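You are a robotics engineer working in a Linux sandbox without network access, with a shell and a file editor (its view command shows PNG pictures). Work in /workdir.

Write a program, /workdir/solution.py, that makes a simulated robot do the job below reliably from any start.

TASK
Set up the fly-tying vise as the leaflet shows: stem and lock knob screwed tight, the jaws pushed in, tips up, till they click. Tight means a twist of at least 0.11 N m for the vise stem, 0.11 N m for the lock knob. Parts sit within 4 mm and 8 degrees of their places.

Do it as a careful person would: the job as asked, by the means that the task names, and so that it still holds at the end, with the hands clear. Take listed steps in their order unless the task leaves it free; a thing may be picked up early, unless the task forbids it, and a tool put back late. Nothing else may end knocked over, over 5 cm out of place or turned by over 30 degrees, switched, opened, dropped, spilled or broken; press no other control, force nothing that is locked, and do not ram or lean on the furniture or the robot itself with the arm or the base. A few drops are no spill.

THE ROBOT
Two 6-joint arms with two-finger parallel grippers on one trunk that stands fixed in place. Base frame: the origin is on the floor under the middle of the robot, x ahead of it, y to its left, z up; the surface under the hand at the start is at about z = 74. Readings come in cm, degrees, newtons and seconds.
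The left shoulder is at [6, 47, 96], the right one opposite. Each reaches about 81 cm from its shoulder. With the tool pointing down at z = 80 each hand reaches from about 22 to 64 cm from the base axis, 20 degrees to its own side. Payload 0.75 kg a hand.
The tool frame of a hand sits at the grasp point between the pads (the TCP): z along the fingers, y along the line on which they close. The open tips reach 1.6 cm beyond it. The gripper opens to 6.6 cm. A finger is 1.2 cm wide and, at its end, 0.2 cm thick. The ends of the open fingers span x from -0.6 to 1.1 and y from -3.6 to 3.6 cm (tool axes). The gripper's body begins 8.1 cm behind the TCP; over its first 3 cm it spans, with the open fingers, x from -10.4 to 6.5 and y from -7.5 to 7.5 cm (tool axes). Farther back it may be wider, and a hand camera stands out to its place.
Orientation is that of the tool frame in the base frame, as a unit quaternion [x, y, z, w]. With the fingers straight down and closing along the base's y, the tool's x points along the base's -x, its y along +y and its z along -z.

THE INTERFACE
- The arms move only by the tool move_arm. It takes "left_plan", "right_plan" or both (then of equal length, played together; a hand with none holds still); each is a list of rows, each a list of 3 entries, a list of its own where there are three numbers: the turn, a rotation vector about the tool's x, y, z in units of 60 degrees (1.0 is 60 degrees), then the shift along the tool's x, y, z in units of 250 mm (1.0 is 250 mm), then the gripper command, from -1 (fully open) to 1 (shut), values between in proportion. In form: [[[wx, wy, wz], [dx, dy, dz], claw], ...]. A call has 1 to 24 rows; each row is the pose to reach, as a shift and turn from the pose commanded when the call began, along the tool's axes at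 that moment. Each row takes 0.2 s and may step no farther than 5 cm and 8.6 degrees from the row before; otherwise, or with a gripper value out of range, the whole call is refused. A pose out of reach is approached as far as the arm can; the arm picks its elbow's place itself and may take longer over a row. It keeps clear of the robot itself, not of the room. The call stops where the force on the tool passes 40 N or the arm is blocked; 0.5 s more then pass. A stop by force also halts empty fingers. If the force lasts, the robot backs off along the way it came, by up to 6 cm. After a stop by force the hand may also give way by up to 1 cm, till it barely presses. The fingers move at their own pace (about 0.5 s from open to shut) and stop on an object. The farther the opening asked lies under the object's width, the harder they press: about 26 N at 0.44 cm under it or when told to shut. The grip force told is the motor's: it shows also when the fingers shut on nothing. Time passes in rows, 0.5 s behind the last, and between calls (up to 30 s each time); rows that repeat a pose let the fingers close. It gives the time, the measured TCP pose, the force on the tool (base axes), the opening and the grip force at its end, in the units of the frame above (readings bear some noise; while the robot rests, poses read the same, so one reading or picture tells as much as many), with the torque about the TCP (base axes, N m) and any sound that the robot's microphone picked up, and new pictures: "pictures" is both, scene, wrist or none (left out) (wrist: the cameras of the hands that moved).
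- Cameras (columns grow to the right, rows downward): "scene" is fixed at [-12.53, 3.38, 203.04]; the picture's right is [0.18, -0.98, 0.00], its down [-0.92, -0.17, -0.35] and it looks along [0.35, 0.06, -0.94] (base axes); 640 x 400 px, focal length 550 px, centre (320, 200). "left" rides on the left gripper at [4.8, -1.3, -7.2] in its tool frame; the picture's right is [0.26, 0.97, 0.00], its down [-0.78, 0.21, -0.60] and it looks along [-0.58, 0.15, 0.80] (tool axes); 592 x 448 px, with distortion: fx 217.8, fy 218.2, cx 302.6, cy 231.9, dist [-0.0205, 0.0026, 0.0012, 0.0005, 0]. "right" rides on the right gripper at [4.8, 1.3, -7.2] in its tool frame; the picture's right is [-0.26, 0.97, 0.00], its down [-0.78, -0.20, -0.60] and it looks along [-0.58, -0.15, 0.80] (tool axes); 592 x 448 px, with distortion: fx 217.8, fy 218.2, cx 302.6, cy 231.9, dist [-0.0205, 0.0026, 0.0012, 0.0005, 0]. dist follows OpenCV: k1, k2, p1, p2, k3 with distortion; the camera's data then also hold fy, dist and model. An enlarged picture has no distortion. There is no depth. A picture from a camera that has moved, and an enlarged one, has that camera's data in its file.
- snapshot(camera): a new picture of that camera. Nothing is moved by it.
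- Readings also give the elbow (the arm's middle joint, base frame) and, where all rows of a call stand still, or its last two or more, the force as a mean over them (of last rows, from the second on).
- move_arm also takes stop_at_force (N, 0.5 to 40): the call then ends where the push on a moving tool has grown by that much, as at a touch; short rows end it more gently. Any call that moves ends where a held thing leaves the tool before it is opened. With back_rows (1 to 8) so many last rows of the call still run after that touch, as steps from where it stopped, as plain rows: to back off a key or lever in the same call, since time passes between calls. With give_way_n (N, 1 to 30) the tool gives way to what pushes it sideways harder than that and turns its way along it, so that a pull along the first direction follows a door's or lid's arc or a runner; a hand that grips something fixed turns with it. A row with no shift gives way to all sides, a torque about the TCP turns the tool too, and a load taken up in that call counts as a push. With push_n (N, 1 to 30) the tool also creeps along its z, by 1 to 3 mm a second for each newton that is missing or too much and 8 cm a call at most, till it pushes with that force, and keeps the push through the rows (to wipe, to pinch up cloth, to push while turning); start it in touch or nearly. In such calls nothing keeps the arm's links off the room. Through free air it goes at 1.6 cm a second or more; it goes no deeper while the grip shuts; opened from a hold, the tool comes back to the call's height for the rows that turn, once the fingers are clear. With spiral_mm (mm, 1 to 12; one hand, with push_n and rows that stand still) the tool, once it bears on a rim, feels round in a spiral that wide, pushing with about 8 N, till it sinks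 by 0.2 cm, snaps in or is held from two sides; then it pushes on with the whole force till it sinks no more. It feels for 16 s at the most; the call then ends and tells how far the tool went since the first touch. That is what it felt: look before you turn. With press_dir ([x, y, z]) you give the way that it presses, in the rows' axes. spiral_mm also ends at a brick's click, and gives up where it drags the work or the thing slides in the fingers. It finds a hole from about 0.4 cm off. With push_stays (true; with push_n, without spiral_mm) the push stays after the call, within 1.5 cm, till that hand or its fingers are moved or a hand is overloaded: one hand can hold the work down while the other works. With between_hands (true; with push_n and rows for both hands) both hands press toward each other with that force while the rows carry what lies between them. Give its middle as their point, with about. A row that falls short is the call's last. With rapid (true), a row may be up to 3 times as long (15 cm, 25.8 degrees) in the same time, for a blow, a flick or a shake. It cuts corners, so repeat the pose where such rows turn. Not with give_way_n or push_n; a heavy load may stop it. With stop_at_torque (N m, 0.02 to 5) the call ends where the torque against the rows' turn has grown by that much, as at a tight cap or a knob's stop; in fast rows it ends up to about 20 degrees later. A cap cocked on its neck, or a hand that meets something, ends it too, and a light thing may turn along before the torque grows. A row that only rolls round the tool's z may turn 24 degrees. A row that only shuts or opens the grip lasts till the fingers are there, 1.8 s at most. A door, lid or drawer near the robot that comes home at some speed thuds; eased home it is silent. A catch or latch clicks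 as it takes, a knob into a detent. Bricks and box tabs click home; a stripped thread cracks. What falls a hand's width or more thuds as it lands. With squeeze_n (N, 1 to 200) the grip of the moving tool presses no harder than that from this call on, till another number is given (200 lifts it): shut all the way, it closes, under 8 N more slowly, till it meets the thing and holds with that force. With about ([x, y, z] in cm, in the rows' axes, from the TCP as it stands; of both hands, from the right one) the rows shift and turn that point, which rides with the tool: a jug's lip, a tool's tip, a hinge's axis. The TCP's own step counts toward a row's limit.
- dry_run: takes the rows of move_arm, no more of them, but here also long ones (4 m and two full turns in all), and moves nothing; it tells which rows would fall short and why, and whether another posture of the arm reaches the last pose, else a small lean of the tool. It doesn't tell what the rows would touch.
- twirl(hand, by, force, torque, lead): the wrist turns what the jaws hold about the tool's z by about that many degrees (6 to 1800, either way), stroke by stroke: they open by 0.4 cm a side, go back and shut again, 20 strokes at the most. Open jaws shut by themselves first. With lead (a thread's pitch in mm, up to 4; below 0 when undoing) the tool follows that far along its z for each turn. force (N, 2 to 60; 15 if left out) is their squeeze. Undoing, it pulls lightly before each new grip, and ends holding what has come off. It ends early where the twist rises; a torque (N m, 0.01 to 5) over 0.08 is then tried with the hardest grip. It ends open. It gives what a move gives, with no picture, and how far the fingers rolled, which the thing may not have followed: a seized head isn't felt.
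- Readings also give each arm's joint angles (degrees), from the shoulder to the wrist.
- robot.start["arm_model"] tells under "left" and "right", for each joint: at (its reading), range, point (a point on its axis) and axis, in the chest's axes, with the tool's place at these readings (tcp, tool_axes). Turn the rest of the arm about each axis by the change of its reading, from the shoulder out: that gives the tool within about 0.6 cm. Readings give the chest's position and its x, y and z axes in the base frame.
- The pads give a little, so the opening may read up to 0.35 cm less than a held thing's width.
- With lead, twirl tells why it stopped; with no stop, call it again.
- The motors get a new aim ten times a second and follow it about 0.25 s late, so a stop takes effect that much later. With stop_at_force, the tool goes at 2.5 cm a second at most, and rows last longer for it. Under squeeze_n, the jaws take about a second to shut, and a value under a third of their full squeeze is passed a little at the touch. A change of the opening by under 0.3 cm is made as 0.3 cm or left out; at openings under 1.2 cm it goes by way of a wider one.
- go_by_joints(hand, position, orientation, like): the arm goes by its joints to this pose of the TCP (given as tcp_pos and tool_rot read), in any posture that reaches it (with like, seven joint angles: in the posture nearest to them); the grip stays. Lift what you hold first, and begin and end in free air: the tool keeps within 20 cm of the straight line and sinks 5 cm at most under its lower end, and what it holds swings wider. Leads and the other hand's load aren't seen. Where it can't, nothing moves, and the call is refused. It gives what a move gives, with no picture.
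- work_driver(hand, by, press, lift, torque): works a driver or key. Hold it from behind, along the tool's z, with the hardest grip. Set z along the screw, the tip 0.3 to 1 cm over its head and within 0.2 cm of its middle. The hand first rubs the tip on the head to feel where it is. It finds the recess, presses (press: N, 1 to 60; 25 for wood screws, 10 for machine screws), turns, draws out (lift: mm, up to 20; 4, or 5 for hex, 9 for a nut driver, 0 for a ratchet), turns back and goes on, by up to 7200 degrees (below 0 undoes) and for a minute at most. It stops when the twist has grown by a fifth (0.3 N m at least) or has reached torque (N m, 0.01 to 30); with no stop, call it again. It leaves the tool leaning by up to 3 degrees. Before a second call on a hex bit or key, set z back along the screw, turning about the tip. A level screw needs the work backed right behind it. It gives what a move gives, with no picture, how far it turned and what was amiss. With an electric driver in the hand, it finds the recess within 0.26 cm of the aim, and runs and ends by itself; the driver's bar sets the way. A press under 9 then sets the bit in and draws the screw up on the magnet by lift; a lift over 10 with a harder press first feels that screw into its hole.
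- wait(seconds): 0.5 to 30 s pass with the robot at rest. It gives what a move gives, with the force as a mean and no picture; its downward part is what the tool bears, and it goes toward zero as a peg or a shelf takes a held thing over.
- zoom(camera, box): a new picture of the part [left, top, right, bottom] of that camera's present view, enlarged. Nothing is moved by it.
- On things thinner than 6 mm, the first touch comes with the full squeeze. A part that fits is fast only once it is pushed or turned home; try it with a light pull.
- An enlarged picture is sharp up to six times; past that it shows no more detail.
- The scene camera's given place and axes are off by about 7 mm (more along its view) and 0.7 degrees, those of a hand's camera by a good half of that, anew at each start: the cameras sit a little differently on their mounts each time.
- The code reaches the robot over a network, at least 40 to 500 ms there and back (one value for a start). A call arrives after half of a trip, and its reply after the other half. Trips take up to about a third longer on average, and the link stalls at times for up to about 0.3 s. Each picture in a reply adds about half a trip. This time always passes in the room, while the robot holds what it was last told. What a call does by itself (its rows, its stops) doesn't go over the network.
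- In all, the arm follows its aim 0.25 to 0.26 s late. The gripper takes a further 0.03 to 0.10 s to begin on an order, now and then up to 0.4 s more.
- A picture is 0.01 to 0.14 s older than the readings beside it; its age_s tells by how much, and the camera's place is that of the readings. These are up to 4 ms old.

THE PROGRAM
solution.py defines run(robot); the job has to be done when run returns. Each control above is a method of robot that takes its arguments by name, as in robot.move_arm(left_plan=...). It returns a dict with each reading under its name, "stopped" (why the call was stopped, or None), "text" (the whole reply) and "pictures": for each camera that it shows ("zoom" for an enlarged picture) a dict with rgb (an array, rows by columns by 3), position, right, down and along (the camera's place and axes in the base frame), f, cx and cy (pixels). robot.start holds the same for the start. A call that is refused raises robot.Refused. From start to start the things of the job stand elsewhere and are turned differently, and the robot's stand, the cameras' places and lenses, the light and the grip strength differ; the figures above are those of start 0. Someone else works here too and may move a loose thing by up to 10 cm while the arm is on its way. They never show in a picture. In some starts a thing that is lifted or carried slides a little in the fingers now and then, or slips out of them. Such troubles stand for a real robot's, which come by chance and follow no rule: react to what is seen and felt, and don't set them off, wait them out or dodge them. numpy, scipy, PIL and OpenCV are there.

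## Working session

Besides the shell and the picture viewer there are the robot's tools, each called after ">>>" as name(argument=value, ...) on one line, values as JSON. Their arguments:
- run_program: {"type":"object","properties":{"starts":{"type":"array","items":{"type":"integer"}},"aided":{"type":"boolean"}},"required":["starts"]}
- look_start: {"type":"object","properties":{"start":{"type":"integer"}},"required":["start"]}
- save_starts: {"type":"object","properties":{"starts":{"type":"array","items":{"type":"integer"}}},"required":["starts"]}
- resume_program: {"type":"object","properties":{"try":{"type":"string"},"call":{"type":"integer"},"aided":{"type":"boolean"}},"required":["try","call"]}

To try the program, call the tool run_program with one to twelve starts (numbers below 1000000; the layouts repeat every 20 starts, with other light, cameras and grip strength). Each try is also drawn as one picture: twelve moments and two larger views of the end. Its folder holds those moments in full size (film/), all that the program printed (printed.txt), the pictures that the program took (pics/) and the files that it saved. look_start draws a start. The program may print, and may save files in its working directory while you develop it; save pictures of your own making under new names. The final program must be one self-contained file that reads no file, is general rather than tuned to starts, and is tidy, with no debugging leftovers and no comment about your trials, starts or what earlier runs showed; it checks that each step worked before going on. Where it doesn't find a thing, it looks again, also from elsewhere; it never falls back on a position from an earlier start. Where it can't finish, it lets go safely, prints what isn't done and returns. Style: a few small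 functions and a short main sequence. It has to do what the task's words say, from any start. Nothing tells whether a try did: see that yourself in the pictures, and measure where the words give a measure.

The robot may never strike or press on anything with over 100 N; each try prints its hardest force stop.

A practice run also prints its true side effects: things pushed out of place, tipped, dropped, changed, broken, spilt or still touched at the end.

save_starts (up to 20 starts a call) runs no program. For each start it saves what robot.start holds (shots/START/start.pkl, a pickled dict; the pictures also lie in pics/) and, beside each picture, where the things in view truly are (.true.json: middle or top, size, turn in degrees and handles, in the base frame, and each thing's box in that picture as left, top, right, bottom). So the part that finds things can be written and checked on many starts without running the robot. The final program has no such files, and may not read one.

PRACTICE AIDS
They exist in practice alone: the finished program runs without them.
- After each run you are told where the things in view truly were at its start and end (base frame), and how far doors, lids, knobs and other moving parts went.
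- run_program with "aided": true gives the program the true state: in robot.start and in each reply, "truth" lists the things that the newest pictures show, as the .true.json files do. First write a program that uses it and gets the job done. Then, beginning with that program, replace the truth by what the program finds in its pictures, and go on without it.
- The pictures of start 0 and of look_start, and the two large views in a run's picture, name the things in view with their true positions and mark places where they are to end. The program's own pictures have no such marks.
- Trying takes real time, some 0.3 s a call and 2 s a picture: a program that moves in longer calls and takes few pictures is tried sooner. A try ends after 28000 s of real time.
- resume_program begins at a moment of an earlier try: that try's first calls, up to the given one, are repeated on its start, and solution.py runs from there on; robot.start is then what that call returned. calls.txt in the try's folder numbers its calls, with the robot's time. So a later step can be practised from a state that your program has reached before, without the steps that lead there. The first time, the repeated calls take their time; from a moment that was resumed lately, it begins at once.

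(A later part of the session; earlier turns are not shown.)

```bash
cd /workdir; sed -n 328,392p src/job.py; cat src/arm.py
```

```text
    watch(arm.other, place_of(world, name, short + 1)[:3, 3])
    for _ in range(0 if short else 4):
        off = miss(world, name)
        world.put(name, place_of(world, name, off[2]) @ turn(Z, off[5]), doubt(0.03, 1, 0.15, 2), "pedestal")
        world.loosen("pedestal", doubt(0.1, 0, 0, 1))
        for looker in arm.other, arm:
            looker.look(name, "pedestal")
        world.attach(name, arm.side)
        log('lay', name, miss(world, name), LAST[arm.side + '_contact_force'], true_rel(name))  #dev
        if not amiss(world, name, 0.5):
            break
        guide(arm, name, place_of(world, name, -0.5))
    let_go(arm, name, "pedestal", doubt(0.1, 2, 1 if short else 0.2, 2))
    if name not in arm.other.look(name, "pedestal") | arm.look(name, "pedestal"):
        raise Trouble("the " + name + " has not stayed where it was laid")
    log('laid', name, miss(world, name), true_rel(name))  #dev


def steady(arm):
    """Grips the vise by the sleeve on its stem."""
    pose = arm.world.pose("sleeve")
    grasp = choose(arm, "sleeve", pose, *between(pose, pose))[1]
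    if grasp is None:
        raise Trouble("the vise cannot be steadied")
    log('steady', arm.side, grasp[:3, 3], 'tilt %.0f' % (angle(-grasp[:3, 2], Z) * np.sign(-grasp[2, 0])))  #dev
    grip(arm, "sleeve", grasp)


def click(arm):
    """Pushes the held jaws home, harder and harder, while the other hand holds against that."""
    world, holder, (_, way, run) = arm.world, arm.other, PLACES["jaws"]
    inward = place_of(world, "jaws")[:3, :3] @ way
    for _ in range(5):
        left = run - sunk(world, "jaws")
        if 0.35 < left < run:
            arm.creep([hand_for(arm, "jaws", place_of(world, "jaws", max(left - 0.5, 0)))] * 8, [1.5] * 7 + [0], 3 * inward)
            inspect(arm, "jaws")
            log('slide', miss(world, 'jaws'), arm.force, true_rel('jaws'))  #dev
    if miss(world, "jaws")[0] > run - 0.25:
        raise Trouble("the jaws do not slide in")
    steady(holder)
    checkpoint([arm, holder][::-HANDED[arm.side]], 'steadied')  #dev
    poses = {holder: holder.pose, arm: arm.pose}

    def press(newtons, jolt=1.1):
        push = arm.bearable(newtons * inward, 6.3 + 0.075 * newtons)
        against = holder.bearable(-push * (1.1 if norm(push) > newtons - 1 else jolt), 6.5)
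        holder.creep([poses[holder]] * 3, np.zeros(3), against - np.clip(2 * newtons, 6, 11) * Z)
        arm.creep([poses[arm]] * 5, [1.5] * 4 + [0], push)
        log('press', newtons, push, arm.force, '|', against, holder.force, '|', err(poses[arm], arm.pose), err(poses[holder], holder.pose), true_rel('jaws'))  #dev

    for newtons, jolt in zip([4, 8, 11, *range(13, 28)], itertools.cycle([0.7, 1.3])):
        press(newtons, jolt)
        if "jaws" in world.fastened:
            break
    # The fingers open while they still push a little, so as not to draw the jaws out again.
    for newtons in range(newtons - 3, 0, -3):
        if arm.force @ inward < -4:
            press(newtons)
    arm.open_for(arm.width)
    holder.creep([poses[holder]] * 4, np.zeros(4), -6 * Z)
    let_go(holder, "sleeve", "pedestal", doubt(0.02, 0.5, 0.1, 4))
    let_go(arm, "jaws", "pedestal", doubt(0.2, 2))
    world.loosen("pedestal", doubt(0.3, 0, 0, 3))
    # Pushing at the jaws can undo the stem. Turning the knob once more will bring both threads up tight.
# ---------------------------------------------------------------- moving and looking

PLAY, SAG = np.array([0.3, 0.72, 0.48, 0.22, 0.15, 0.22]), np.array([0, 1.3, 0.9, 0, 0, 0])
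STIFFNESS, SIDEWAYS = np.array([1.3, 3.5, 4.0, 0.8, 1.4, 0.5]), np.array([True, False, False, True, False, True])
PARKED, OPEN, SPREAD, BUMP = np.array([10.0, -25, 110, 0, 85, 10]), 6.6, 1.6, 16


def read_pose(reply, side):
    return frame(reply[side + "_tcp_pos"], Rotation.from_quat(reply[side + "_tool_rot"]).as_matrix())


def camera_pose(data):
    return frame(data["position"], Rotation.from_matrix(np.c_[data["right"], data["down"], data["along"]]).as_matrix())


def pointing(azimuth, tilt):
    """The tool turned down and then tilted towards an azimuth, with its camera on the lower side."""
    return turn(Z, azimuth) @ turn(Y, 180 - tilt)


def densified(path, step):
    pieces = [np.linspace(a, b, int(np.abs(b - a).max() / step) + 2)[1:] for a, b in zip(path, path[1:])]
    return np.vstack([path[0], *pieces])


def strides(poses):
    """The distances and angles from each pose to the next."""
    turns = Rotation.from_matrix(poses[:, :3, :3])
    return norm(np.diff(poses[:, :3, 3], axis=0), axis=1), np.degrees((turns[:-1].inv() * turns[1:]).magnitude())


def room_among(things, side, poses, points, most):
    """How near a hand's forearm and some points that ride on it come to the things, and the thin things to its body."""
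    axes = [apply(pose, np.linspace(0 * Z, FOREARM * Z, 11)) for pose in forearm(side, joint_angles(side, np.array(poses)))]
    most = clearance(np.vstack(axes), things.values(), most + 4) - 4
    most = clearance(np.vstack([apply(pose, points) for pose in poses]), things.values(), most)
    for pose, solids in [things[thin] for thin in ("stem", "cradle") if thin in things]:
        most = clearance(apply(pose, cloud(solids)), [(hand, HAND_BODY) for hand in poses], most + 0.4) - 0.4
    return most


class Arm:
    """One arm. Poses given to it are true ones: its errors, sag and friction are made up for."""

    def __init__(self, robot, world, side):
        self.robot, self.world, self.side, self.lens = robot, world, side, robot.start["pictures"][side]
        self.mount = inv(read_pose(robot.start, side)) @ camera_pose(self.lens)
        self.lag, self.claw, self.width, self.wood, self.other, self.latest = np.zeros(6), -1.0, 0, None, None, None
        world.add_hand(side, self.mount)
        self.read(robot.start)
        self.aim = self.command_for(self.joints, self.lag)

    @property
    def pose(self):
        return self.world.pose(self.side)

    def read(self, reply):
        joints = np.delete(reply[self.side + "_joint angles"], 2)
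        self.joints = sharpened(self.side, joints, read_pose(reply, self.side))
        self.gap, self.force = reply[self.side + "_finger_gap"], np.array(reply[self.side + "_contact_force"])
        self.world.hand_read(self.side, self.joints, self.gap)

    def command_for(self, joints, lag):
        return joints + lag - SAG * leverage(self.side, joints)

    def joints_for(self, poses):
        true = joint_angles(self.side, poses)
        return true - self.world.joint_errors(self.side, true - self.world.joint_errors(self.side, true))

    def rows(self, commands):
        steps = inv(hand_pose(self.side, self.aim)) @ hand_pose(self.side, commands)
        turns = Rotation.from_matrix(steps[:, :3, :3]).as_rotvec(degrees=True)
        return [[(t / 60).tolist(), (s / 25).tolist(), self.claw] for t, s in zip(turns, steps[:, :3, 3])]

    def play(self, commands, turn_limit=8, **options):
        """Sends joint commands, one a row. A first step that is too long for a row is halved."""
        if np.any(np.ravel(strides(hand_pose(self.side, np.array([self.aim, commands[0]])))) > [4.7, turn_limit]):
            self.play((self.aim + commands[:1]) / 2)
        try:
            reply = self.robot.move_arm(**{self.side + "_plan": self.rows(commands)}, pictures="none", **options)
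        except self.robot.Refused as refusal:
            raise Trouble(f"a move was refused: {refusal}") from None
        self.read(reply)
        self.world.hear(reply["text"])
        self.aim = np.copy(self.joints if reply["stopped"] or "out of reach" in reply["text"] else commands[-1])
        if reply["stopped"]:
            raise Trouble(f"the {self.side} arm was stopped: {reply['stopped']}")
        return reply

    def rest(self):
        """Takes it that the hand hangs free, so that what it is off its command is friction and sag alone."""
        self.lag = np.clip((self.aim - self.command_for(self.joints, 0) + self.lag) / 2, -PLAY, PLAY)
        self.aim = self.command_for(self.joints, self.lag)

    def leads(self, path):
        """How far the command has to lead each joint along a path to overcome its friction."""
        lags = [self.lag]
        for move in np.diff(path, axis=0):
            lags.append(np.clip(lags[-1] + 8 * move, -PLAY, PLAY))
        self.lag = lags[-1]
        return np.array(lags)

    def commands(self, path, speed):
        """Joint commands along a path, one a row."""
        path = densified(path, 0.2)
        commands = densified(np.vstack([self.aim, self.command_for(path, self.leads(path))]), 0.3)
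        cm, degrees = strides(hand_pose(self.side, commands))
        effort = np.cumsum(np.maximum(cm / (speed / 5), degrees / min(7.5, speed)))
        return commands[1:][np.searchsorted(effort, np.linspace(0, effort[-1], int(effort[-1]) + 2)[1:])]

    def follow(self, path, speed=21, touching=False):
        commands = self.commands(path, speed)
        for part in np.array_split(commands, len(commands) // 24 + 1):
            self.play(part)
        if not touching:
            self.rest()

    def straight(self, start, goal):
        """The postures along a straight line near the present pose."""
        twist = offset(start, goal)
        shares = np.linspace(0, 1, int(norm(twist * np.repeat([1, 20], 3))) + 2)
        return self.joints_for(np.array([nudge(start, s * twist - self.world.value[self.side]) for s in shares]))

    def slide(self, goal, speed=8, start=None):
        """Moves straight to a pose. With a start, the hand is in touch and its command goes on from there."""
        path = self.straight(self.pose if start is None else start, goal)
        if np.abs(np.diff(path, axis=0)).max() > 40:
            raise Trouble("the wrist is at the end of its travel")
        return self.follow(path, speed, touching=start is not None)

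    def lean(self, forces):
        """How far the commands have to lead the soft joints for the hand to push with these forces."""
        here, *others = neighbours(self.side, self.joints)
        return np.dot(forces, np.transpose([(other - here)[:3, 3] for other in others])) / np.radians(10) / STIFFNESS

    def creep(self, poses, shakes, forces=0 * Z):
        """Goes through near poses, one a row, while a shake frees the joints that set the hand sideways of friction."""
        path = self.joints_for(np.array([nudge(pose, -self.world.value[self.side]) for pose in poses]))
        lags = self.leads(np.vstack([self.joints, path]))[1:]
        onward = np.clip(12 * np.diff(path, axis=0, prepend=path[:1]), -1, 1)
        lags[:, SIDEWAYS] = (PLAY * (onward + (shakes * np.resize([1, -1], len(path)))[:, None]))[:, SIDEWAYS]
        self.lag = lags[-1]
        return self.play(self.command_for(path, lags) + self.lean(forces))

    def settle(self, goal, within=0.15):
        """Brings the free hand to a near pose as exactly as it can."""
        for tries in range(7):
            miss = distance(self.pose, goal)
            if norm(self.force) > BUMP:
                return self.ease()
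            if miss > 1.2:
                self.slide(goal)
            elif miss > within + 0.04 * tries:
                self.creep([goal] * 7, np.r_[np.linspace(2.6, 0.7, 6), 0])
                self.rest()

    def roll(self, degrees):
        """Turns the hand about its own axis by the last joint alone. Gives the twist then felt about the upright."""
        turns = np.linspace(0, degrees, int(abs(degrees) / 23) + 2)[1:]
        return self.play(self.aim + np.outer(turns, np.eye(6)[5] * HANDED[self.side]), 24)[self.side + "_wrist_torque"][2]

    def relax(self):
        """Sets the command midway in the joints' friction, so that the hand stays put when it is jolted."""
        self.lag = np.zeros(6)
        self.play(self.command_for(self.joints, self.lag)[None])

    def bearable(self, force, reach):
        """A force cut down so that the command leads the hand by no more than reach; else it would count as blocked."""
        here, ahead = hand_pose(self.side, self.joints + np.outer([0, 1], self.lean(force)))[:, :3, 3]
        return force * reach / max(norm(ahead - here), reach)

    def ease(self):
        """Gives way until the hand no longer pushes on anything."""
        self.play(self.aim[None])
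        for _ in range(8):
            if norm(self.force) > 7:
                self.play((self.aim + self.lean(4 * unit(self.force)))[None])
        self.rest()

    def set_gap(self, gap, squeeze=200):
        self.claw = float(np.clip(1 - 2 * gap / OPEN, -1, 1))
        self.play(self.aim[None], squeeze_n=squeeze)

    def open_for(self, width):
        self.width = width
        self.set_gap(width + SPREAD)

    def holds(self):
        return -0.55 < self.gap - self.width < 0.3

    def clearance(self, path, most=3.0):
        """How near the hand, its load and the forearm come to anything along a path of postures."""
        world, load = self.world, self.world.riders(self.side)
        points = np.vstack([hand_cloud(round(self.gap, 1))]
                           + [apply(inv(self.pose) @ world.pose(name), cloud(SHAPES[name])) for name in load])
        poses = hand_pose(self.side, path + world.joint_errors(self.side, path))
        return room_among(world.obstacles([self.side, *load]), self.side, poses, points, most)

    def route(self, goal):
        """A way to a posture that backs off, lifts and draws in the arm as far as is needed, and the room it has.

        Only close to its ends may it be as tight as they are."""
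        tightest, routes = min(2.5, self.clearance(np.array([self.joints, goal])) - 0.3), []
        wanted = max(tightest, 1.2)
        retreats = self.joints_for(self.pose @ np.array([shift(z=-back) for back in (4, 8, 13)]))
        starts = [self.joints] + [j for j in retreats if strain(j) < np.inf and np.abs(j - self.joints).max() < 60]
        lifts = (0, 0), (6, 0), (12, 0), (14, 10), (22, 5), (30, 20), (42, 20), (55, 35)
        for start, (lift, fold) in itertools.product(starts, lifts):
            ups = np.clip([start, goal] + np.array([0, -lift, fold, 0, 0, 0]), LOWEST - 3, HIGHEST + 3)
            path = np.array([self.joints, start, *ups, goal])
            steps = densified(path, 2.5)
            midway = np.abs(steps[:, None] - [self.joints, goal]).max(2).min(1) > 8
            room = self.clearance(steps[~midway]) + wanted - tightest
            routes.append((self.clearance(steps[midway], room) if midway.any() else room, path))
            if routes[-1][0] >= wanted:
                break
        return max(routes, key=lambda route: route[0])

    def travel(self, pose_or_joints, detour=True):
        """Goes through free air by the joints."""
        goal = pose_or_joints if pose_or_joints.ndim == 1 else self.joints_for(pose_or_joints)
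        if np.abs(self.joints - goal).max() < 1.5:
            return
        room, path = self.route(goal)
        log('route', self.side, '%.2f' % room, path[2] - path[1], path[1] - path[0]) if room < 1.2 else 0  #dev
        if room < 0:
            if not detour or goal is PARKED:
                raise Trouble("there is no free way for the " + self.side + " arm")
            self.travel(PARKED)
            return self.travel(goal, False)
        for _ in range(3):
            self.follow(path)
            path = np.array([self.joints, goal])
            if np.abs(path[0] - goal).max() < 1.5:
                break
            if norm(self.force) > BUMP:
                raise Trouble("the " + self.side + " arm has run into something")

    def park(self):
        if not self.world.riders(self.side):
            self.travel(PARKED)

    def face(self, target, distance, tilts=(0, 15, 30, 45), azimuths=range(-90, 91, 15), dislike=None):
        """Points the camera at a spot from a handy direction. Tells whether there was one."""
        ways = list(itertools.product(tilts, azimuths))
        poses = np.array([frame(target) @ pointing(a, t) @ shift(1, 0, 7 - distance) for t, a in ways])
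        joints = self.joints_for(poses)
        cost = strain(joints) + np.abs(joints - self.joints).max(1) / 300 + [tilts.index(t) / 6 for t, _ in ways]
        cost += [dislike(pose @ self.mount[:, 3]) for pose in poses] if dislike else 0
        for k in np.argsort(cost)[:min(25, np.isfinite(cost).sum())]:
            if self.clearance(joints[k][None]) > 2.5:
                self.travel(joints[k])
                return True
        return False

    def picture(self, points):
        """A picture enlarged to just take in the points."""
        lens, seen = self.lens, apply(inv(self.world.pose(self.side + " camera")), points)
        size = np.array(lens["rgb"].shape[1::-1])
        pixels = np.clip([lens["cx"], lens["cy"]] + lens["f"] * seen[:, :2] / np.maximum(seen[:, 2:], 1), 0, size)
        half = size / 2 * np.clip((np.ptp(pixels, axis=0) / size).max(), 0.18, 1)
        middle = np.clip((pixels.min(0) + pixels.max(0)) / 2, half, size - half)
        box = np.r_[middle - half, middle + half].round().astype(int).tolist()
        data = self.robot.zoom(camera=self.side, box=box)["pictures"]["zoom"]
        self.joints = sharpened(self.side, self.joints, camera_pose(data) @ inv(self.mount))
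        self.world.hand_read(self.side, self.joints, self.gap)
        first = self.wood is None
        self.wood = wood_colour(data["rgb"]) if first else self.wood
        self.latest = Picture(self.side, data, self.wood)
        if first:
            self.world.fit(self.latest, self.side)
        return self.latest

    def wide_picture(self):
        return self.picture(apply(self.pose, block((-1.5, 6), (-5, 5), (0, 1.6))))

    def look(self, *names, at=None, margin=1.5):
        """Takes a picture of some things, or of a spot, and fits what shows. Gives those of the things that fitted."""
        world = self.world
        spots = np.vstack([apply(world.pose(name), CORNERS[name]) for name in names]) if at is None else at[None]
        picture = self.picture((spots[:, None] + margin * np.vstack([np.eye(3), -np.eye(3)])).reshape(-1, 3))
        fitted = {name for k, name in enumerate(names) if world.track(picture, name, names[:k])}
        for other in RESTS if at is None else ():
            if world.knows(other) and other not in (*names, "leaflet"):
                world.fit(picture, other, 0.3)
        return fitted
```

```bash
cd /workdir; cat src/plan.py src/shapes.py
```

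```text
# ---------------------------------------------------------------- choosing grasps

# Where a part may be gripped: round about the z of this pose, or flat across its y. Some handles are makeshift ones.
Handle = collections.namedtuple("Handle", "pose width cost flat", defaults=(0, False))
MAKESHIFT = 1.5
HANDLES = {"pedestal": [Handle(shift(z=2.3), 2.76)], "dish": [Handle(shift(z=1), 2.2)],
           "knob": [Handle(shift(z=1), 2.38), Handle(shift(z=0.55), 2.38, MAKESHIFT)],
           "stem": [Handle(shift(z=4.5 + up), 1.2, 0.08 * up) for up in (0, 2, 4)],
           "sleeve": [Handle(shift(z=5.5), 1.8), Handle(shift(z=4), 1.8, 0.16)],
           "cradle": [Handle(shift(z=1), 2.18), *[Handle(shift(x, 0, 1.1) @ LYING, 0.34, MAKESHIFT + x / 20) for x in (3, 7)]],
           "head": [Handle(shift(0.3, 0, 1.1), 2.34, 0, True), Handle(shift(2.4, 0, 1.1) @ ON_SIDE[0], 2.16, MAKESHIFT, True)],
           "jaws": [Handle(shift(3.9), 1.52, 0, True), Handle(shift(3.9, 0, 0.23) @ ON_SIDE[0], 2.0, MAKESHIFT, True)]}
TILTS = [sign * tilt for tilt in (0, 12, 24, 34, 42, 50, 58, 66, 75, 90, 105, 120, 135, 150, 165) for sign in (1, -1)][1:]
# For each part, in the leaflet's order: where it is set on its host, the way it goes in, and for how far.
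PLACES = {"stem": (shift(z=2.3) @ turn(Z, -1), -Z, 0.5), "dish": (shift(z=4.6), -Z, 14.8),
          "sleeve": (shift(z=6.6), -Z, 12.8), "cradle": (shift(z=13.1) @ turn(Z, -50), -Z, 6.3),
          "head": (shift(z=14.6), -Z, 3.0), "knob": (shift(z=2.8), -Z, 0.27), "jaws": (shift(1.58, 0, 1.1), -X, 2.0)}
HOSTS = {name: "pedestal" for name in PLACES} | {"head": "stem", "knob": "head", "jaws": "head"}
MATES = {name: "stem" for name in PLACES} | {"stem": "pedestal", "knob": "head", "jaws": "head"}
PERIODS = {"stem": 90, "sleeve": 1, "knob": 1}
# The parts that turn freely on the stem, and by how many degrees they may be off.
SWIVELS = {"dish": 5.5, "cradle": 3.5}
# By how many degrees the stem, and all that is on it, is dragged along when the knob is tightened.
DRAG = 3


def seat(world, name):
    """A part's place. Until the knob is tight, the swivels are set ahead of theirs by as much as it will drag them."""
    return world.pose(HOSTS[name]) @ PLACES[name][0] @ turn(Z, DRAG * (name in SWIVELS and "knob" not in world.fastened))


def spun(pose, yaws=ANY_WAY):
    return products([pose], [turn(Z, yaw) for yaw in yaws])


@functools.cache
def grasps(name):
    """Tool poses in the part's frame, and what speaks against each."""
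    poses, costs = [], []
    for handle in HANDLES[name]:
        ways = products(spun(handle.pose, (0, 180) if handle.flat else ANY_WAY), [pointing(0, t) for t in TILTS],
                        [shift(-0.2, 0, -depth) for depth in (0, 0.5, 0.9, 1.15)])
        on_rest = (ways[:, 2, 3] + (ways[:, 2, :3] @ HAND_CORNERS.T).min(1) < -0.58) & (handle is HANDLES["jaws"][0])
        poses.append(ways[~on_rest])
        costs.append((handle.cost + np.resize([0, 0.08, 0.2, 0.56], len(ways)) + 0.35 * (ways[:, 2, 0] > 0.3))[~on_rest])
    return np.concatenate(poses), np.concatenate(costs)


def handle_at(name, grasp):
    return min(HANDLES[name], key=lambda h: norm(h.pose[:3, 3] - grasp[:3, 3]) + 3 * abs(h.pose[:3, 2] @ grasp[:3, 1]))


def effort(arm, starts, ends):
    """How awkward it is for an arm to slide from some tool poses to others; endless where it can't."""
    poses = np.array([starts, ends])
    lowest = poses[..., 2, 3] + (poses[..., 2, :3] @ HAND_CORNERS.T).min(-1) - arm.world.pose("table")[2, 3]
    joints = joint_angles(arm.side, poses) - arm.world.value[arm.side + " errors"][:6]
    able = ((lowest > 0.25) & (poses[..., 2, 2] < 0.2)).all(0) & (np.abs(joints[0] - joints[1]).max(-1) < 130)
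    return np.where(able, strain(joints).max(0), np.inf)


def room_to_grip(arm, name, grasp, pose, entry):
    """How freely the hand gets to and from a part at this pose, and holds it at the entry pose."""
    world, (held, width, *_), hand = arm.world, handle_at(name, grasp), pose @ grasp
    open_hand, limbs = hand_cloud(width + SPREAD), [solid for solid in SHAPES[name] if solid.gap(held[:3, 3]) > 0.95]
    room = min(clearance(apply(grasp, open_hand), [(np.eye(4), SHAPES[name])], 0.6) + 0.1,
               clearance(apply(grasp, hand_cloud(width)), [(np.eye(4), limbs)], 0.6) + 0.1,
               *[clearance(limb.cloud, [(grasp, fingers(width))], 0.6) + 0.02 for limb in limbs if name == "cradle"])
    if name in SWIVELS and world.parent.get("head") == "pedestal":
        room = min(room, clearance(apply(hand, hand_cloud(width)), [(world.pose("head"), SHAPES["head"])]) - 0.4)
    others = world.obstacles([arm.side, name] + [arm.other.side] * (not world.riders(arm.other.side)))
    way_in = [hand @ shift(z=-back) for back in (2.5, 4.5, 7)]
    for things, poses in (others, [hand]), (others, [entry @ grasp]), (others | {name: (pose, SHAPES[name])}, way_in):
        if room > 0:
            room = room_among(things, arm.side, poses, open_hand, room)
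    return room


def choose(arm, name, start, goals, entries, goal_costs):
    """The best way for an arm to bring a part to one of the goals, each by way of its entry pose.

    The part is taken at start, or is in the hand if that is None. Gives the cost, the grasp and the goal."""
    if start is None:
        options, costs, needed = inv(arm.world.value[name])[None], np.zeros(1), -0.15
    else:
        (options, costs), needed = grasps(name), 0
        costs = costs + 1.2 * effort(arm, start @ options @ shift(z=-7), start @ options)
    options, costs = options[costs < np.inf], costs[costs < np.inf]
    totals = costs + effort(arm, entries[:, None] @ options, goals[:, None] @ options) + np.reshape(goal_costs, (-1, 1))
    rooms, best = {}, (np.inf, None, None)

    def room(grasp, pose, entry):
        key = (np.round(pose @ grasp, 1) + 0).tobytes()
        if key not in rooms:
            rooms[key] = room_to_grip(arm, name, grasp, pose, entry)
        return rooms[key]

    for g, k in zip(*np.divmod(np.argsort(totals, axis=None), max(len(options), 1))):
        if totals[g, k] >= best[0] or len(rooms) > (3000 if best[1] is None else 600):
            break
        least = 0.7 if start is None else room(options[k], start, start)
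        least = min(least, room(options[k], goals[g], entries[g])) if least > needed else least
        cost = totals[g, k] + 0.7 - least + 12 * max(0, 0.25 - least)
        if least > needed and cost < best[0]:
            best = cost, options[k], goals[g]
    return best


def between(start, goal):
    """Like goals_for, for a thing that is slid from one pose to another."""
    return goal[None], start[None], 0


def goals_for(world, name):
    """The poses in which a part may be let go on the vise, their entry poses, and what speaks against each."""
    (_, way, run), shorts = PLACES[name], np.array([0, 4, 6, 8] if name == "dish" else [0])
    places = spun(seat(world, name), range(0, 360, max(PERIODS.get(name, 360), 15)))
    goals, entries = [products(places, [frame(-way * short) for short in by]) for by in (shorts, 0 * shorts + run + 1)]
    return goals, entries, np.resize(0.6 * np.sqrt(shorts), len(goals))


def clear_spots(world, name, rest):
    """The poses in which a part, resting in a given way, would lie level and clear of other things; handy ones first."""
    others = world.obstacles([name, *HANDED, "table", "stem board", "jaws board"]).values()
    spots = np.array(list(itertools.product(range(30, 54, 3), range(-14, 30, 3), [0])))
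    points, ways = apply(rest, cloud(SHAPES[name])), circle(1, 0, sides=8)
    foot = np.r_[points.mean(0)[:2], points[:, 2].min()]
    rim = points[(points @ ways.T).argmax(0)] - foot + ways
    for spot in spots[norm(spots - [35, 2, 0], axis=1).argsort()]:
        level, *steps = set(world.height_at(spot + np.vstack([rim, rim / 2])))
        if not steps and clearance(points + spot + level * Z - foot, others, 4) > 3:
            yield frame(spot + level * Z - foot) @ rest


def spare_places(arms, name):
    """Clear places to lay a part down, each with how hard it is to bring it to the vise from there, like goals_for.

    The way on from a place may lead by a place in which the part rests in an earlier of its ways."""
    world, ways, places = arms[0].world, [goals_for(arms[0].world, name)], {}

    def onward(pose):
        for way in ways:
            cost = min(choose(arm, name, pose, *way)[0] for arm in arms)
            if cost < 9:
                return cost
        return np.random.uniform(9, 12)

    for rest in [rest for rest in RESTS[name][0] if rest[2, 2] > -0.5 or world.pose(name)[2, 2] < -0.5]:
        known = {}
        for turned in products(spun(np.eye(4), range(0, 360, 45)), [rest]):
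            for pose in itertools.islice(clear_spots(world, name, turned), 0, 5, 2):
                key = (np.round(pose[:, 2 * (name in ROUND):], 1) + 0).tobytes()
                known[key] = known.get(key) or onward(pose) + (9 * pose[2, 2] if name == "stem" else angle(pose[:3, 2], Z) / 60)
                places[len(places)] = pose, known[key]
        poses, costs = np.reshape([p for p, _ in places.values()], (-1, 4, 4)), np.array([c for _, c in places.values()])
        ways[1:] = [(poses, shift(z=3) @ poses, costs + 1)]
    return poses, shift(z=3) @ poses, costs
# ---------------------------------------------------------------- the things and the hands

TABLE_HEIGHT, BOARD, PLATE = 74.0, 0.8, 1.65
UPRIGHT, UPSIDE_DOWN, LYING, ON_SIDE = np.eye(4), turn(X, 180), turn(Y, 90), [turn(X, 90), turn(X, -90)]


def tube(radius, bore, height, paint):
    return Solid(drum(radius, 0, height, 0.05), paint, False).mark(circle(bore, height), Z).mark(circle(bore, 0), -Z)


def part_shapes():
    """Parts that go on the stem have its axis as their z and point along x. The first solid is the one looked for."""
    level = shift(z=1.1) @ LYING
    return {
        "table": [Solid(block((18, 110), (-70, 90), (-5, 0))), Solid(block((-20, 19), (-70, 70), (0, 10)))],
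        "pedestal": [Solid(block((-3.5, 11.5), (-5.5, 5.5), (0.04, PLATE), 0.32), "green", False),
                     Solid(drum(1.4, 1.45, 2.8, 0.15), "steel").mark(circle(0.53, 2.8), Z)],
        "stem board": [Solid(block((-9, 9), (-8, 8), (0, 0.73)), "brown"),
                       Solid(drum(1.37, 0.73, 2) + [5, 4, 0], "brown")],
        "jaws board": [Solid(block((-10.5, 10.5), (-9.5, 9.5), (0, 0.73)), "brown")],
        "leaflet": [Solid(mirrored([(0, 21, 0.6), (0.4, 21, 0), (14.9, 21, 26.5), (15.3, 21, 26.3)]), "white", False)],
        "stem": [Solid(drum(0.6, 2.8, 14.6), "steel"), Solid(drum(1.08, 1, 2.8, 0.08), "steel", False).mark(circle(1, 2.8), Z),
                 Solid(np.vstack([circle(0.27, 0), drum(0.38, 0.25, 1)]), "steel", False), Solid(drum(0.28, 16.6, 17.6, 0.07), "steel", False),
                 Solid(np.vstack([square(0.4, 14.6), square(0.4, 16.5), square(0.3, 16.6)]), "steel")],
        "dish": [Solid(drum(3.2, 0, 1.36, x=5.4), "white").mark(circle(2.9, 1.36, 5.4), Z),
                 tube(1.1, 0.63, 2, "white"), Solid(block((1, 2.2), (-0.6, 0.6), (0, 0.9)), "white")],
        "sleeve": [tube(0.9, 0.72, 6.5, "brass")],
        "cradle": [tube(1.09, 0.72, 2, "black"), Solid(rod((1.1, 0, 1.1), (12.6, 0, 1.1), 0.17), "steel", False),
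                   *[Solid(rod((13, 0, 3.7), end, 0.18), "steel", False)
                     for end in ((13, 0, 1.5), (13, 1, 4.65), (13, -1, 4.65))]],
        "head": [Solid(block((1.17, 3.58), (-1.08, 1.08), (0.02, 2.18)), "blue").mark(apply(level, square(0.43, 3.58)), X),
                 Solid(block((-1.17, 1.17), (-1.17, 1.17), (0, 2.2)), "blue")
                 .mark(square(0.44, 2.2), Z).mark(square(0.44, 0), -Z),
                 Solid(apply(level, drum(0.8, -2.4, -1, 0.08)), "brass", False),
                 Solid(rod((-2.95, -0.2, 1.1), (-2.95, -3.4, 1.1), 0.22), "steel", False),
                 Solid(rod((-3.1, -3.4, 1.1), (-4.3, -3.4, 1.1), 0.42), "black", False)],
        "knob": [Solid(drum(1.18, 0.52, 1.5, 0.09), "brass", False).mark(circle(1.09, 1.5), Z).mark(circle(0.38, 1.5), Z),
                 Solid(drum(0.79, 0, 0.56, 0.04), "brass").mark(circle(0.38, 0), -Z)],
        "jaws": [Solid(block((2, 5.82), (-0.76, 0.76), (-0.77, 0.77), 0.08), "black", False),
                 Solid(apply(LYING, np.vstack([square(0.29, 0), square(0.4, 0.14), square(0.4, 2)])), "steel"),
                 Solid(mirrored([(2.75, 0.3, 0.77), (5.3, 0.3, 0.77), (2.75, 0.3, 1.15), (5.3, 0.3, 1.3)]), "brass"),
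                 Solid(mirrored([(5.82, 0.6, -0.6), (5.82, 0.6, 0.72), (7.3, 0.45, 0.3), (9.2, 0.13, 1.73),
                                 (9.2, 0.13, 2.02)]), "steel", False)]}


SHAPES = part_shapes()
CORNERS = {name: np.vstack([solid.points for solid in solids]) for name, solids in SHAPES.items()}
# Lying down, the stem mirrors the ceiling in the middle and its surroundings at the sides.
WHITE_STEM = [Solid(solid.points * [slim, slim, 1], "white", False)
              for solid, slim in zip(SHAPES["stem"], (0.78, 0.86, 0.9, 1, 1))]
SIZES = {name: norm(np.ptp(corners, axis=0)) for name, corners in CORNERS.items()}
HAND_BODY = [Solid(block((-2.7, 3.3), (-7.6, 7.6), (-11.5, -8))), Solid(block((-3, 3), (-3.5, 3.5), (-24, -11.5))),
             Solid(mirrored([(-10.6, 2.4, -9.8), (-10, 2.4, -14.6), (-6, 2.4, -8.7), (-2.7, 2.4, -11), (-2.7, 2.4, -14)])),
             Solid(mirrored([(3.3, 2.3, -7.4), (3.3, 2.3, -9), (5.6, 2.3, -9.2), (6.7, 2.3, -7.9), (5.6, 2.3, -6.9)]))]
FOREARM_BODY = [Solid(drum(3.5, -2, 32))]


@functools.lru_cache(200)
def fingers(gap):
    tip = [(x, y, 1.6) for x in (-0.2, 0.8) for y in (0.03, 0.2)]
    root = [(-2.25, 0.58, -4.5), (-2.25, 2.6, -4.5), (2.15, 0.58, -4.5), (2.15, 2.6, -4.5)]
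    pieces = (np.array(tip + root), "black"), (block((-2.7, 3.1), (0.55, 3.3), (-8.2, -4), 0.5), None)
    return [Solid((points + [0, gap / 2, 0]) * [1, s, 1], paint, False) for points, paint in pieces for s in (1, -1)]


@functools.lru_cache(200)
def hand_cloud(gap):
    return cloud(fingers(gap) + HAND_BODY)


HAND_CORNERS = np.unique(np.vstack([solid.points for solid in fingers(3) + HAND_BODY]) * [1, 0, 1], axis=0)
```

```bash
cd /workdir; cat src/find.py src/world.py
```

```text
# ---------------------------------------------------------------- finding things

ANY_WAY = range(0, 360, 15)
# For each thing: the ways it may rest, how far it may lean there, and which ways it may point.
RESTS = {"pedestal": ([UPRIGHT], 0, ANY_WAY), "stem board": ([UPRIGHT], 0, ANY_WAY),
         "jaws board": ([UPRIGHT], 0, range(0, 180, 15)), "leaflet": ([UPRIGHT], 0, range(-48, 49, 8)),
         "head": ([UPRIGHT, LYING, ON_SIDE[1], UPSIDE_DOWN], 2, ANY_WAY),
         "jaws": ([shift(z=1), UPRIGHT, *ON_SIDE], 2, ANY_WAY),
         "dish": ([UPRIGHT, UPSIDE_DOWN], 3, ANY_WAY), "cradle": ([turn(Y, 3), *ON_SIDE], 4, ANY_WAY),
         "sleeve": ([UPRIGHT, LYING], 6, ANY_WAY), "knob": ([UPRIGHT, LYING, UPSIDE_DOWN], 14, ANY_WAY),
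         "stem": ([shift(z=0.2), turn(Y, 92)], 2, ANY_WAY)}
ROUND = ("sleeve", "knob", "stem")


def patches(world, picture, paint):
    """The pixels of each patch of a paint that known things don't explain."""
    mask = np.uint8(picture.paints == PAINTS.index(paint))
    for pose, pieces in world.scene(picture).values():
        for piece in pieces:
            seen = apply(pose, piece.points)
            if piece.paint not in {None, "brown", "green"} - {paint} and seen[:, 2].min() > 1:
                rim = cv2.convexHull(picture.pixels(seen).astype(np.int32))
                cv2.polylines(cv2.fillConvexPoly(mask, rim, 0), [rim], True, 0, 5)
    labels = cv2.connectedComponents(cv2.morphologyEx(mask, cv2.MORPH_OPEN, np.ones((3, 3))))[1]
    return [np.c_[columns, rows] for rows, columns in ndimage.value_indices(labels, ignore_value=0).values()]


def on_level(eye, picture, pixels, height):
    """Where the rays through some pixels meet a level."""
    rays = np.c_[(pixels - picture.centre) / picture.f, np.ones(len(pixels))] @ eye[:3, :3].T
    return eye[:3, 3] + rays * (height - eye[2, 3]) / np.minimum(rays[:, 2:], -0.01)


def in_work_area(spot):
    return 18 < spot[0] < 90 and -45 < spot[1] < 65


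def blobs(world, picture, name):
    """Patches that may be a thing: how badly sized each is, and where it lies."""
    solid, eye = SHAPES[name][name == "stem"], world.pose(picture.eye)
    for pixels in patches(world, picture, solid.paint.replace("steel", "white")):
        spot = on_level(eye, picture, pixels.mean(0)[None], world.pose("table")[2, 3] + solid.centre[2])[0]
        seen = apply(inv(eye), spot)
        share = len(pixels) * seen[2] ** 3 / norm(seen) / picture.f ** 2 / (solid.hull.area / 4)
        if in_work_area(spot) and 0.12 < share < 4:
            yield abs(np.log(share)) + 0.5 * (not picture.inside(pixels, 0).all()) + seen[2] / 60, picture, spot


def guesses(world, name, picture, spot):
    """Rough poses for a thing seen at a spot, each with its misfit."""
    eye, solids, (rests, _, yaws) = world.pose(picture.eye), SHAPES[name], RESTS[name]
    key, ray = solids[name == "stem"], spot - eye[:3, 3]
    reach = np.linspace(-0.5, 0.5, 11) * key.radius
    shifts = np.array(list(itertools.product(reach, reach, [0])))
    blockers = [(pose, pieces[:4]) for pose, pieces in [world.scene(picture)[picture.side]]]
    for rest in rests[:1] if name == "stem" else rests:
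        rest = shift(z=world.height_at(spot) - (CORNERS[name] @ rest[2, :3]).min()) @ rest
        middle = apply(rest, key.centre)
        at = eye[:3, 3] + ray * (middle[2] - eye[2, 3]) / ray[2]
        for yaw in [0] if name in ROUND and abs(rest[2, 2]) > 0.9 else yaws:
            pose = frame(at) @ turn(Z, yaw) @ frame(-middle) @ rest
            outline = Outline(picture, inv(eye) @ pose, solids, blockers, 70).thinned(70)
            if outline.shown > 0.25:
                cm = 0.05 * key.radius + 0.1 * norm(apply(eye, outline.points) - at, axis=1)
                moved = picture.pixels(outline.points + (shifts @ eye[:3, :3])[:, None])
                misfits = outline.misfit(moved, cm * picture.f / outline.points[:, 2])
                yield misfits.min(), picture, frame(shifts[misfits.argmin()]) @ pose, at


def propped(world, middle, yaw):
    """How a stem lies lowest on what is under it, with its middle over a spot."""
    poses = products([frame(middle) @ turn(Z, yaw)], [turn(Y, tilt) for tilt in range(76, 105, 2)], [shift(z=-7)])
    lifts = [(world.height_at(points) - points[:, 2]).max() for points in [apply(p, cloud(SHAPES["stem"])) for p in poses]]
    return shift(z=min(lifts)) @ poses[np.argmin(lifts)]


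def lying_stems(world, picture):
    """Like guesses, for a stem that lies along a long white patch."""
    eye, blockers = world.pose(picture.eye), world.scene(picture).values()
    shifts = np.array(list(itertools.product([0], np.linspace(-0.6, 0.6, 7), np.arange(-7, 7.1, 0.25))))
    for pixels, way in itertools.product(patches(world, picture, "white"), (1, -1)):
        height = world.pose("table")[2, 3] + 1.5
        for _ in range(2):
            points = on_level(eye, picture, pixels, height)
            spreads, axes = np.linalg.eigh(np.cov(points[:, :2].T))
            if not (in_work_area(points.mean(0)) and spreads[0] < 0.7 and 1.5 < spreads[1] < 50):
                break
            pose = propped(world, points.mean(0), heading(way * axes[:, 1]))
            height = apply(pose, 7 * Z)[2]
        else:
            outline = Outline(picture, inv(eye) @ pose, WHITE_STEM, blockers, 90).thinned(90)
            if outline.shown > 0.3:
                moved = picture.pixels(outline.points + (shifts @ (inv(eye) @ pose)[:3, :3].T)[:, None])
                misfits = outline.misfit(moved, 0.15 * outline.scales)
                yield misfits.min(), picture, pose @ frame(shifts[misfits.argmin()]), apply(pose, 7 * Z)


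def evidence(world, pictures, name, least=0.25):
    """Fits a thing to each of the pictures that shows it. Gives how much they speak for it."""
    total = 0
    for picture in pictures:
        shown = world.outline(picture, name).shown
        misfit = world.fit(picture, name) if shown > least else None
        total += 0 if misfit is None else shown * max(0.45 - misfit, -0.25)
        if total < 0 and picture is pictures[0] and world.parent[name] == "table":
            break
    return total


def trials_on_table(world, pictures, name):
    """Tries the likeliest poses of a thing that lies about. Gives each outcome with how much speaks for it."""
    spots, trials, lean, size = [], [], RESTS[name][1], SHAPES[name][0].radius
    for _, picture, spot in sorted((b for p in pictures for b in blobs(world, p, name)), key=lambda b: b[0]):
        if sum(norm(spot - other) < 2 + size for _, other in spots) < 2 + (name == "leaflet"):
            spots.append((picture, spot))
    rough = [guess for spot in spots[:7] for guess in guesses(world, name, *spot)]
    rough += [guess for picture in pictures if name == "stem" for guess in lying_stems(world, picture)]
    rough.sort(key=lambda guess: guess[0])
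    leaflet = [thing for other, thing in world.obstacles([]).items() if other == "leaflet"]
    for _, picture, pose, pivot in rough[:14]:
        if len(trials) < 6 and not any(support > 0.3 and distance(pose, trial.pose(name)) < 2.5 for support, trial in trials):
            trial = world.fork()
            trial.put(name, pose, doubt(0.25 + 0.1 * size, lean, 0.3 * (lean > 0), 7), pivot=pivot)
            trial.tie(picture, name)
            support = evidence(trial, sorted(pictures, key=lambda p: p is not picture), name)
            afloat = max(abs((trial.pose(name) - pose)[2, 3]) - 0.6, 0)
            cutting = clearance(apply(trial.pose(name), cloud(SHAPES[name])), leaflet) < 0.2
            odds = 0.55 if name == "stem" and pose[2, 2] < 0.5 else 0.8 if pose[2, 2] < -0.5 else 1
            trials.append((odds * support - afloat / 2 - cutting / 3, trial))
    return trials


def trials_on_vise(world, pictures, name):
    """Like trials_on_table, for a part that may be on the vise."""
    (place, way, run), rough, trials = PLACES[name], [], []
    scenes = [world.scene(picture) for picture in pictures]
    step = 2 if name == "cradle" else 10
    yaws = [0] if name in ROUND or name == "jaws" else range(0, 360, step)
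    for short in np.arange(0, 0.1 if name in SWIVELS and "knob" in world.fastened else run, 0.7):
        for pose in spun(place @ frame(-way * short), yaws):
            outlines = [Outline(picture, scene[HOSTS[name]][0] @ pose, SHAPES[name], scene.values(), 70)
                        for picture, scene in zip(pictures, scenes)]
            support = sum(o.shown * (0.6 - o.misfit(o.pixels, 0.3 * o.scales)) for o in outlines if o.shown > 0.1)
            rough.append((support + 0.03 * (short == 0), world.pose(HOSTS[name]) @ pose))
    for support, pose in sorted(rough, key=lambda guess: -guess[0])[:4]:
        trial = world.fork()
        trial.put(name, pose, doubt(0.3 if name == "jaws" else 0.05, 1.5, 0.3, step / 2), "pedestal")
        trials.append((evidence(trial, pictures, name) + (name == "cradle") * support / 2, trial))
    return trials


def trials_in_hand(world, pictures, name):
    """Like trials_on_table, for a part that may have slid down or swung in the hand that took the first picture."""
    picture, side, was, rough, trials = pictures[0], pictures[0].side, world.value[name], [], []
    scene, hand = world.scene(picture), world.pose(side)
    for cm, degrees in itertools.product(np.arange(-1, min(0.4 * SIZES[name], 5), 0.35), range(-60, 61, 5)):
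        held = frame(-cm * unit(hand[2, :3] * (X + Z))) @ turn(Y, degrees) @ was
        outline = Outline(picture, scene[side][0] @ held, SHAPES[name], scene.values(), 70)
        if outline.shown > 0.1:
            rough.append((outline.misfit(outline.pixels, 0.25 * outline.scales) + distance(held, was) / 200, held))
    for held in [was] + [held for _, held in sorted(rough, key=lambda guess: guess[0])[:4]]:
        trial = world.fork()
        trial.put(name, hand @ held, np.r_[0.25, 0.07, 0.25, np.radians([1.2, 4, 1.2])], side, hand[:3, 3])
        trials.append((evidence(trial, pictures, name, 0.1) - 0.04 * bool(trials), trial))
    return trials


def discover(world, pictures, name, searches=(trials_on_table,), least=0.12):
    """Looks for a thing all over some pictures, and learns its pose if it is found. Tells whether it was."""
    blank = world.fork()
    blank.parent.pop(name, None)
    trials = [trial for search_for in searches for trial in search_for(blank, pictures, name)]
    support, best = max(trials, key=lambda trial: trial[0], default=(0, None))
    log('discover', name, [round(float(s), 2) for s, _ in trials], best and (best.parent[name], err(np.eye(4), best.pose(name))), truth(name))  #dev
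    if support > least:
        world.__dict__ = best.__dict__
    return support > least


def lies_otherwise(world, picture, name):
    """Tells whether a close picture shows a part on the table to lie otherwise than was thought, and learns how."""
    trial, support = world.fork(), evidence(world.fork(), [picture], name)
    if support > 0.25 or not discover(trial, [picture], name, least=max(support + 0.03, 0.04)):
        return False
    tipped = angle(world.pose(name)[:3, 2], trial.pose(name)[:3, 2]) > 30
    if not tipped and evidence(trial.fork(), [picture], name) < max(support + 0.3, 0.2):
        return False
    world.__dict__ = trial.__dict__
    return True


def take_stock(world, pictures, on_vise=None):
    """Checks the things on the table against some pictures, and looks for those that are missing."""
    for name in sorted(RESTS, key=lambda name: name == on_vise):
        if name not in world.parent:
            mounted = name == on_vise and world.knows(HOSTS.get(name, ""))
            discover(world, pictures, name, [trials_on_table] + [trials_on_vise] * mounted)
        elif world.parent[name] == "table":
            trial, showing = world.fork(), [p for p in pictures if world.outline(p, name).shown > 0.6]
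            trial.loosen(name, STRAYS["table"])
            if evidence(trial, showing, name) > 0.08:
                world.__dict__ = trial.__dict__
            elif showing:
                discover(world, pictures, name, least=0.3 if world.riders(name) else 0.12)
# ---------------------------------------------------------------- what the robot believes

def doubt(cm, degrees, cm_z=None, degrees_z=None):
    """Standard deviations for a twist."""
    return np.r_[cm, cm, cm if cm_z is None else cm_z,
                 np.radians([degrees, degrees, degrees if degrees_z is None else degrees_z])]


# How a thing may move unnoticed, by what it is in touch with.
STRAYS = {"table": doubt(0.35, 0, 0, 4), "pedestal": doubt(0.03, 0.4, 0.4, 6), "place": doubt(0.02, 0.3, 0.02, 4),
          "hand": np.array([0.2, 0.05, 0.2, 0.02, 0.1, 0.02])}


class Belief:
    """A Kalman filter over named poses and parameter vectors."""

    def __init__(self):
        self.value, self.span, self.cov = {}, {}, np.zeros((0, 0))

    def reset(self, name, value, spread):
        """Gives an entry a new value with these standard deviations, unrelated to all other entries."""
        if name not in self.span:
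            self.span[name] = slice(len(self.cov), len(self.cov) + len(spread))
            self.cov = np.pad(self.cov, (0, len(spread)))
        self.value[name] = value
        self.cov[self.span[name]] = self.cov[:, self.span[name]] = 0
        self.loosen(name, spread)

    def loosen(self, name, spread, pivot=None, own_axes=False):
        """Adds doubt to an entry; a pose may have turned about a pivot in its parent's frame."""
        root = np.kron(np.eye(2), self.value[name][:3, :3]) * spread if own_axes else np.diag(spread)
        if pivot is not None:
            root[:3, 3:] = np.cross(root[3:, 3:], self.value[name][:3, 3] - pivot).T
        self.cov[self.span[name], self.span[name]] += root @ root.T

    def moved(self, step):
        return {name: nudge(v, step[self.span[name]]) if v.ndim == 2 else v + step[self.span[name]]
                for name, v in self.value.items()}

    def slope(self, pose_of, names):
        """How the twist of a pose worked out from the named entries changes with all entries."""
        now, slope = pose_of(self.value), np.zeros((6, len(self.cov)))
        for name in names:
            v, span = self.value[name], self.span[name]
            for k, step in enumerate(np.eye(span.stop - span.start) * 1e-4):
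                changed = {**self.value, name: nudge(v, step) if v.ndim == 2 else v + step}
                slope[:, span.start + k] = offset(now, pose_of(changed)) / 1e-4
        return slope

    def root(self):
        powers, ways = np.linalg.eigh(self.cov)
        return ways * np.sqrt(np.maximum(powers, 0))

    def fork(self):
        twin = copy.copy(self)
        twin.__dict__ = {key: copy.copy(item) for key, item in self.__dict__.items()}
        return twin


class World(Belief):
    """The poses of all things and the errors of both arms, kept up to date from pictures."""

    def __init__(self):
        super().__init__()
        self.parent, self.joints, self.shapes = {"table": None}, {}, dict(SHAPES)
        self.placed, self.fastened, self.turned = set(), set(), {"stem": 0, "knob": 0}
        self.reset("table", shift(z=TABLE_HEIGHT), doubt(0, 0, 0.2))

    def add_hand(self, side, mount):
        self.reset(side, np.zeros(6), np.zeros(6))
        self.reset(side + " errors", np.zeros(12), [1.5, 2.0, 2.0, 3.5, 2.5, 3.0, 0, 0.5, 0.7, 2.0, 2.0, 0])
        self.reset(side + " camera", mount, doubt(0.3, 0.45))
        self.parent[side + " camera"] = side

    def hand_read(self, side, joints, gap):
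        """Takes a new reading; what the error model misses is allowed to change with the distance moved."""
        keep = np.exp(-np.abs(joints - self.joints.get(side, np.inf)).max() / 25)
        self.value[side] = self.value[side] * keep
        self.cov[self.span[side]] *= keep
        self.cov[:, self.span[side]] *= keep
        self.loosen(side, doubt(0.2, 0.4) * np.sqrt(1 - keep ** 2))
        self.joints[side], self.shapes[side] = joints, fingers(round(gap, 2)) + HAND_BODY[:3]

    def hear(self, text):
        """The catch of the jaws snaps as it takes, and pops if it lets go again."""
        sounds = text.partition("heard:")[2].partition("\n")[0]
        if sounds.rfind("snap") > sounds.rfind("pop"):
            self.fastened.add("jaws")
        elif "pop" in sounds:
            self.fastened.discard("jaws")

    def joint_errors(self, side, joints, value=None):
        errors = (value or self.value)[side + " errors"]
        return errors[:6] + errors[6:] * leverage(side, joints)

    def pose(self, name, value=None):
        value = value or self.value
        if name in self.joints:
            joints = self.joints[name]
            return nudge(hand_pose(name, joints + self.joint_errors(name, joints, value)), value[name])
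        return self.pose(self.parent[name], value) @ value[name] if self.parent[name] else value[name]

    def chain(self, name):
        """The entries that a pose depends on."""
        if name in self.joints:
            return {name, name + " errors"}
        return {name} | (self.chain(self.parent[name]) if self.parent[name] else set())

    def put(self, name, pose, spread, parent="table", pivot=None):
        """Says where a thing is (base frame), how well that is known, and what it moves with from now on."""
        back = inv(self.pose(parent))
        self.reset(name, back @ pose, np.zeros(6))
        self.loosen(name, spread, None if pivot is None else apply(back, pivot))
        self.parent[name] = parent

    def attach(self, name, parent, source=None):
        """Lets a thing, or a new copy of the source's pose, move with another from now on."""
        if source:
            self.reset(name, np.eye(4), np.zeros(6))
        shared = np.eye(len(self.cov))
        self.value[name], shared[self.span[name]] = self.relative(source or name, parent)
        self.parent[name], self.cov = parent, shared @ self.cov @ shared.T

    def things(self):
        return [name for name in self.shapes if self.knows(name)]

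    def knows(self, name):
        return name in (None, *self.joints) or name in self.parent and self.knows(self.parent[name])

    def riders(self, name):
        """The things that move with this one."""
        return [other for other in self.things() if other != name and name in self.chain(other)]

    def obstacles(self, ignored):
        forearms = {side + " forearm": (forearm(side, joints + self.joint_errors(side, joints)), FOREARM_BODY)
                    for side, joints in self.joints.items() if side not in ignored}
        return {name: (self.pose(name), self.shapes[name]) for name in self.things() if name not in ignored} | forearms

    def height_at(self, spots):
        """The height of what a thing would rest on at a spot, or at each of some."""
        tops = [top * (SHAPES[name][0].gap(apply(inv(self.pose(name)), spots) * [1, 1, 0] + 0.4 * Z) < 0)
                for name, top in (("stem board", BOARD), ("jaws board", BOARD), ("pedestal", PLATE)) if name in self.parent]
        return self.pose("table")[2, 3] + functools.reduce(np.maximum, tops, np.zeros(np.shape(spots)[:-1]))

    def scene(self, picture, value=None):
        """All things as that camera sees them."""
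        eye, lying = inv(self.pose(picture.eye, value)), self.knows("stem") and abs(self.pose("stem")[2, 2]) < 0.4
        shapes = self.shapes | {"stem": WHITE_STEM} if lying else self.shapes
        return {name: (eye @ self.pose(name, value), shapes[name]) for name in self.things()} | picture.hands

    def keep(self, picture, name):
        """Lets a picture be used after the hands have moved on."""
        picture.hands = {side: seen for side, seen in self.scene(picture).items() if side in self.joints}
        self.attach(name, "table", picture.eye)
        picture.eye = name

    def outline(self, picture, name, value=None):
        scene = self.scene(picture, value)
        return Outline(picture, *scene[name], scene.values(), 250)

    def relative(self, name, parent):
        """The pose of one thing in another's frame, and how it changes with all entries."""
        def pose_of(value):
            return inv(self.pose(parent, value)) @ self.pose(name, value)
        return pose_of(self.value), self.slope(pose_of, self.chain(name) | self.chain(parent))

    def tie(self, picture, name):
        """A thing put where a picture shows it shares that camera's errors along the table."""
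        slopes = (self.outline(picture, name).slopes() @ self.relative(name, picture.eye)[1]).reshape(-1, len(self.cov))
        own, shared = self.span[name].start + np.array([0, 1, 5]), np.eye(len(self.cov))
        shared[own] = 2 * shared[own] - np.linalg.lstsq(slopes[:, own], slopes, rcond=None)[0]
        self.cov = shared @ self.cov @ shared.T

    def fit(self, picture, name, worst=0.45):
        """Fits a thing to a picture just taken, and learns from it if it fits. Gives the misfit, None if out of view."""
        outline, root = self.outline(picture, name), self.root()
        if len(outline.points) < 15:
            return None
        slope = self.relative(name, picture.eye)[1] @ root
        steps = search(outline.thinned(120), slope, np.random.default_rng(0))
        for reach in (7, 4, 3):
            outline = self.outline(picture, name, self.moved(root @ steps))
            if len(outline.points) < 15:
                return None
            step, left = refine(outline, slope, steps, reach)
            steps = steps + step
        misfit = outline.misfit(outline.pixels + outline.slopes() @ slope @ step, 1.5) + 0.004 * steps @ steps
        if misfit < worst:
            self.value, self.cov = self.moved(root @ steps), root @ left @ root.T
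        return misfit

    def track(self, picture, name, fitted=()):
        """Like fit, but also tries whether the thing has slipped or been pushed. Tells whether it fitted.

        If that has shifted the camera, the things fitted to the picture before are fitted again."""
        parent, trials = "place" if name in self.placed else self.parent[name], []
        for stray in 0, 1, 3:
            trial = self.fork()
            trial.loosen(name, stray * STRAYS.get(parent, STRAYS["hand"]), np.zeros(3) if parent in HANDED else None)
            trial.loosen(picture.side, stray * doubt(0.25, 0.4) * (parent != picture.side))
            misfit = trial.fit(picture, name)
            if misfit is not None and misfit < 0.45:
                trials.append((misfit + 0.06 * stray, stray, trial))
                if misfit < 0.12 + 0.2 * stray:
                    break
        _, stray, best = min(trials, default=(0, 0, self))
        self.__dict__ = best.__dict__
        for other in fitted:
            if stray and self.parent[other] != picture.side:
                self.fit(picture, other)
        return bool(trials)
```

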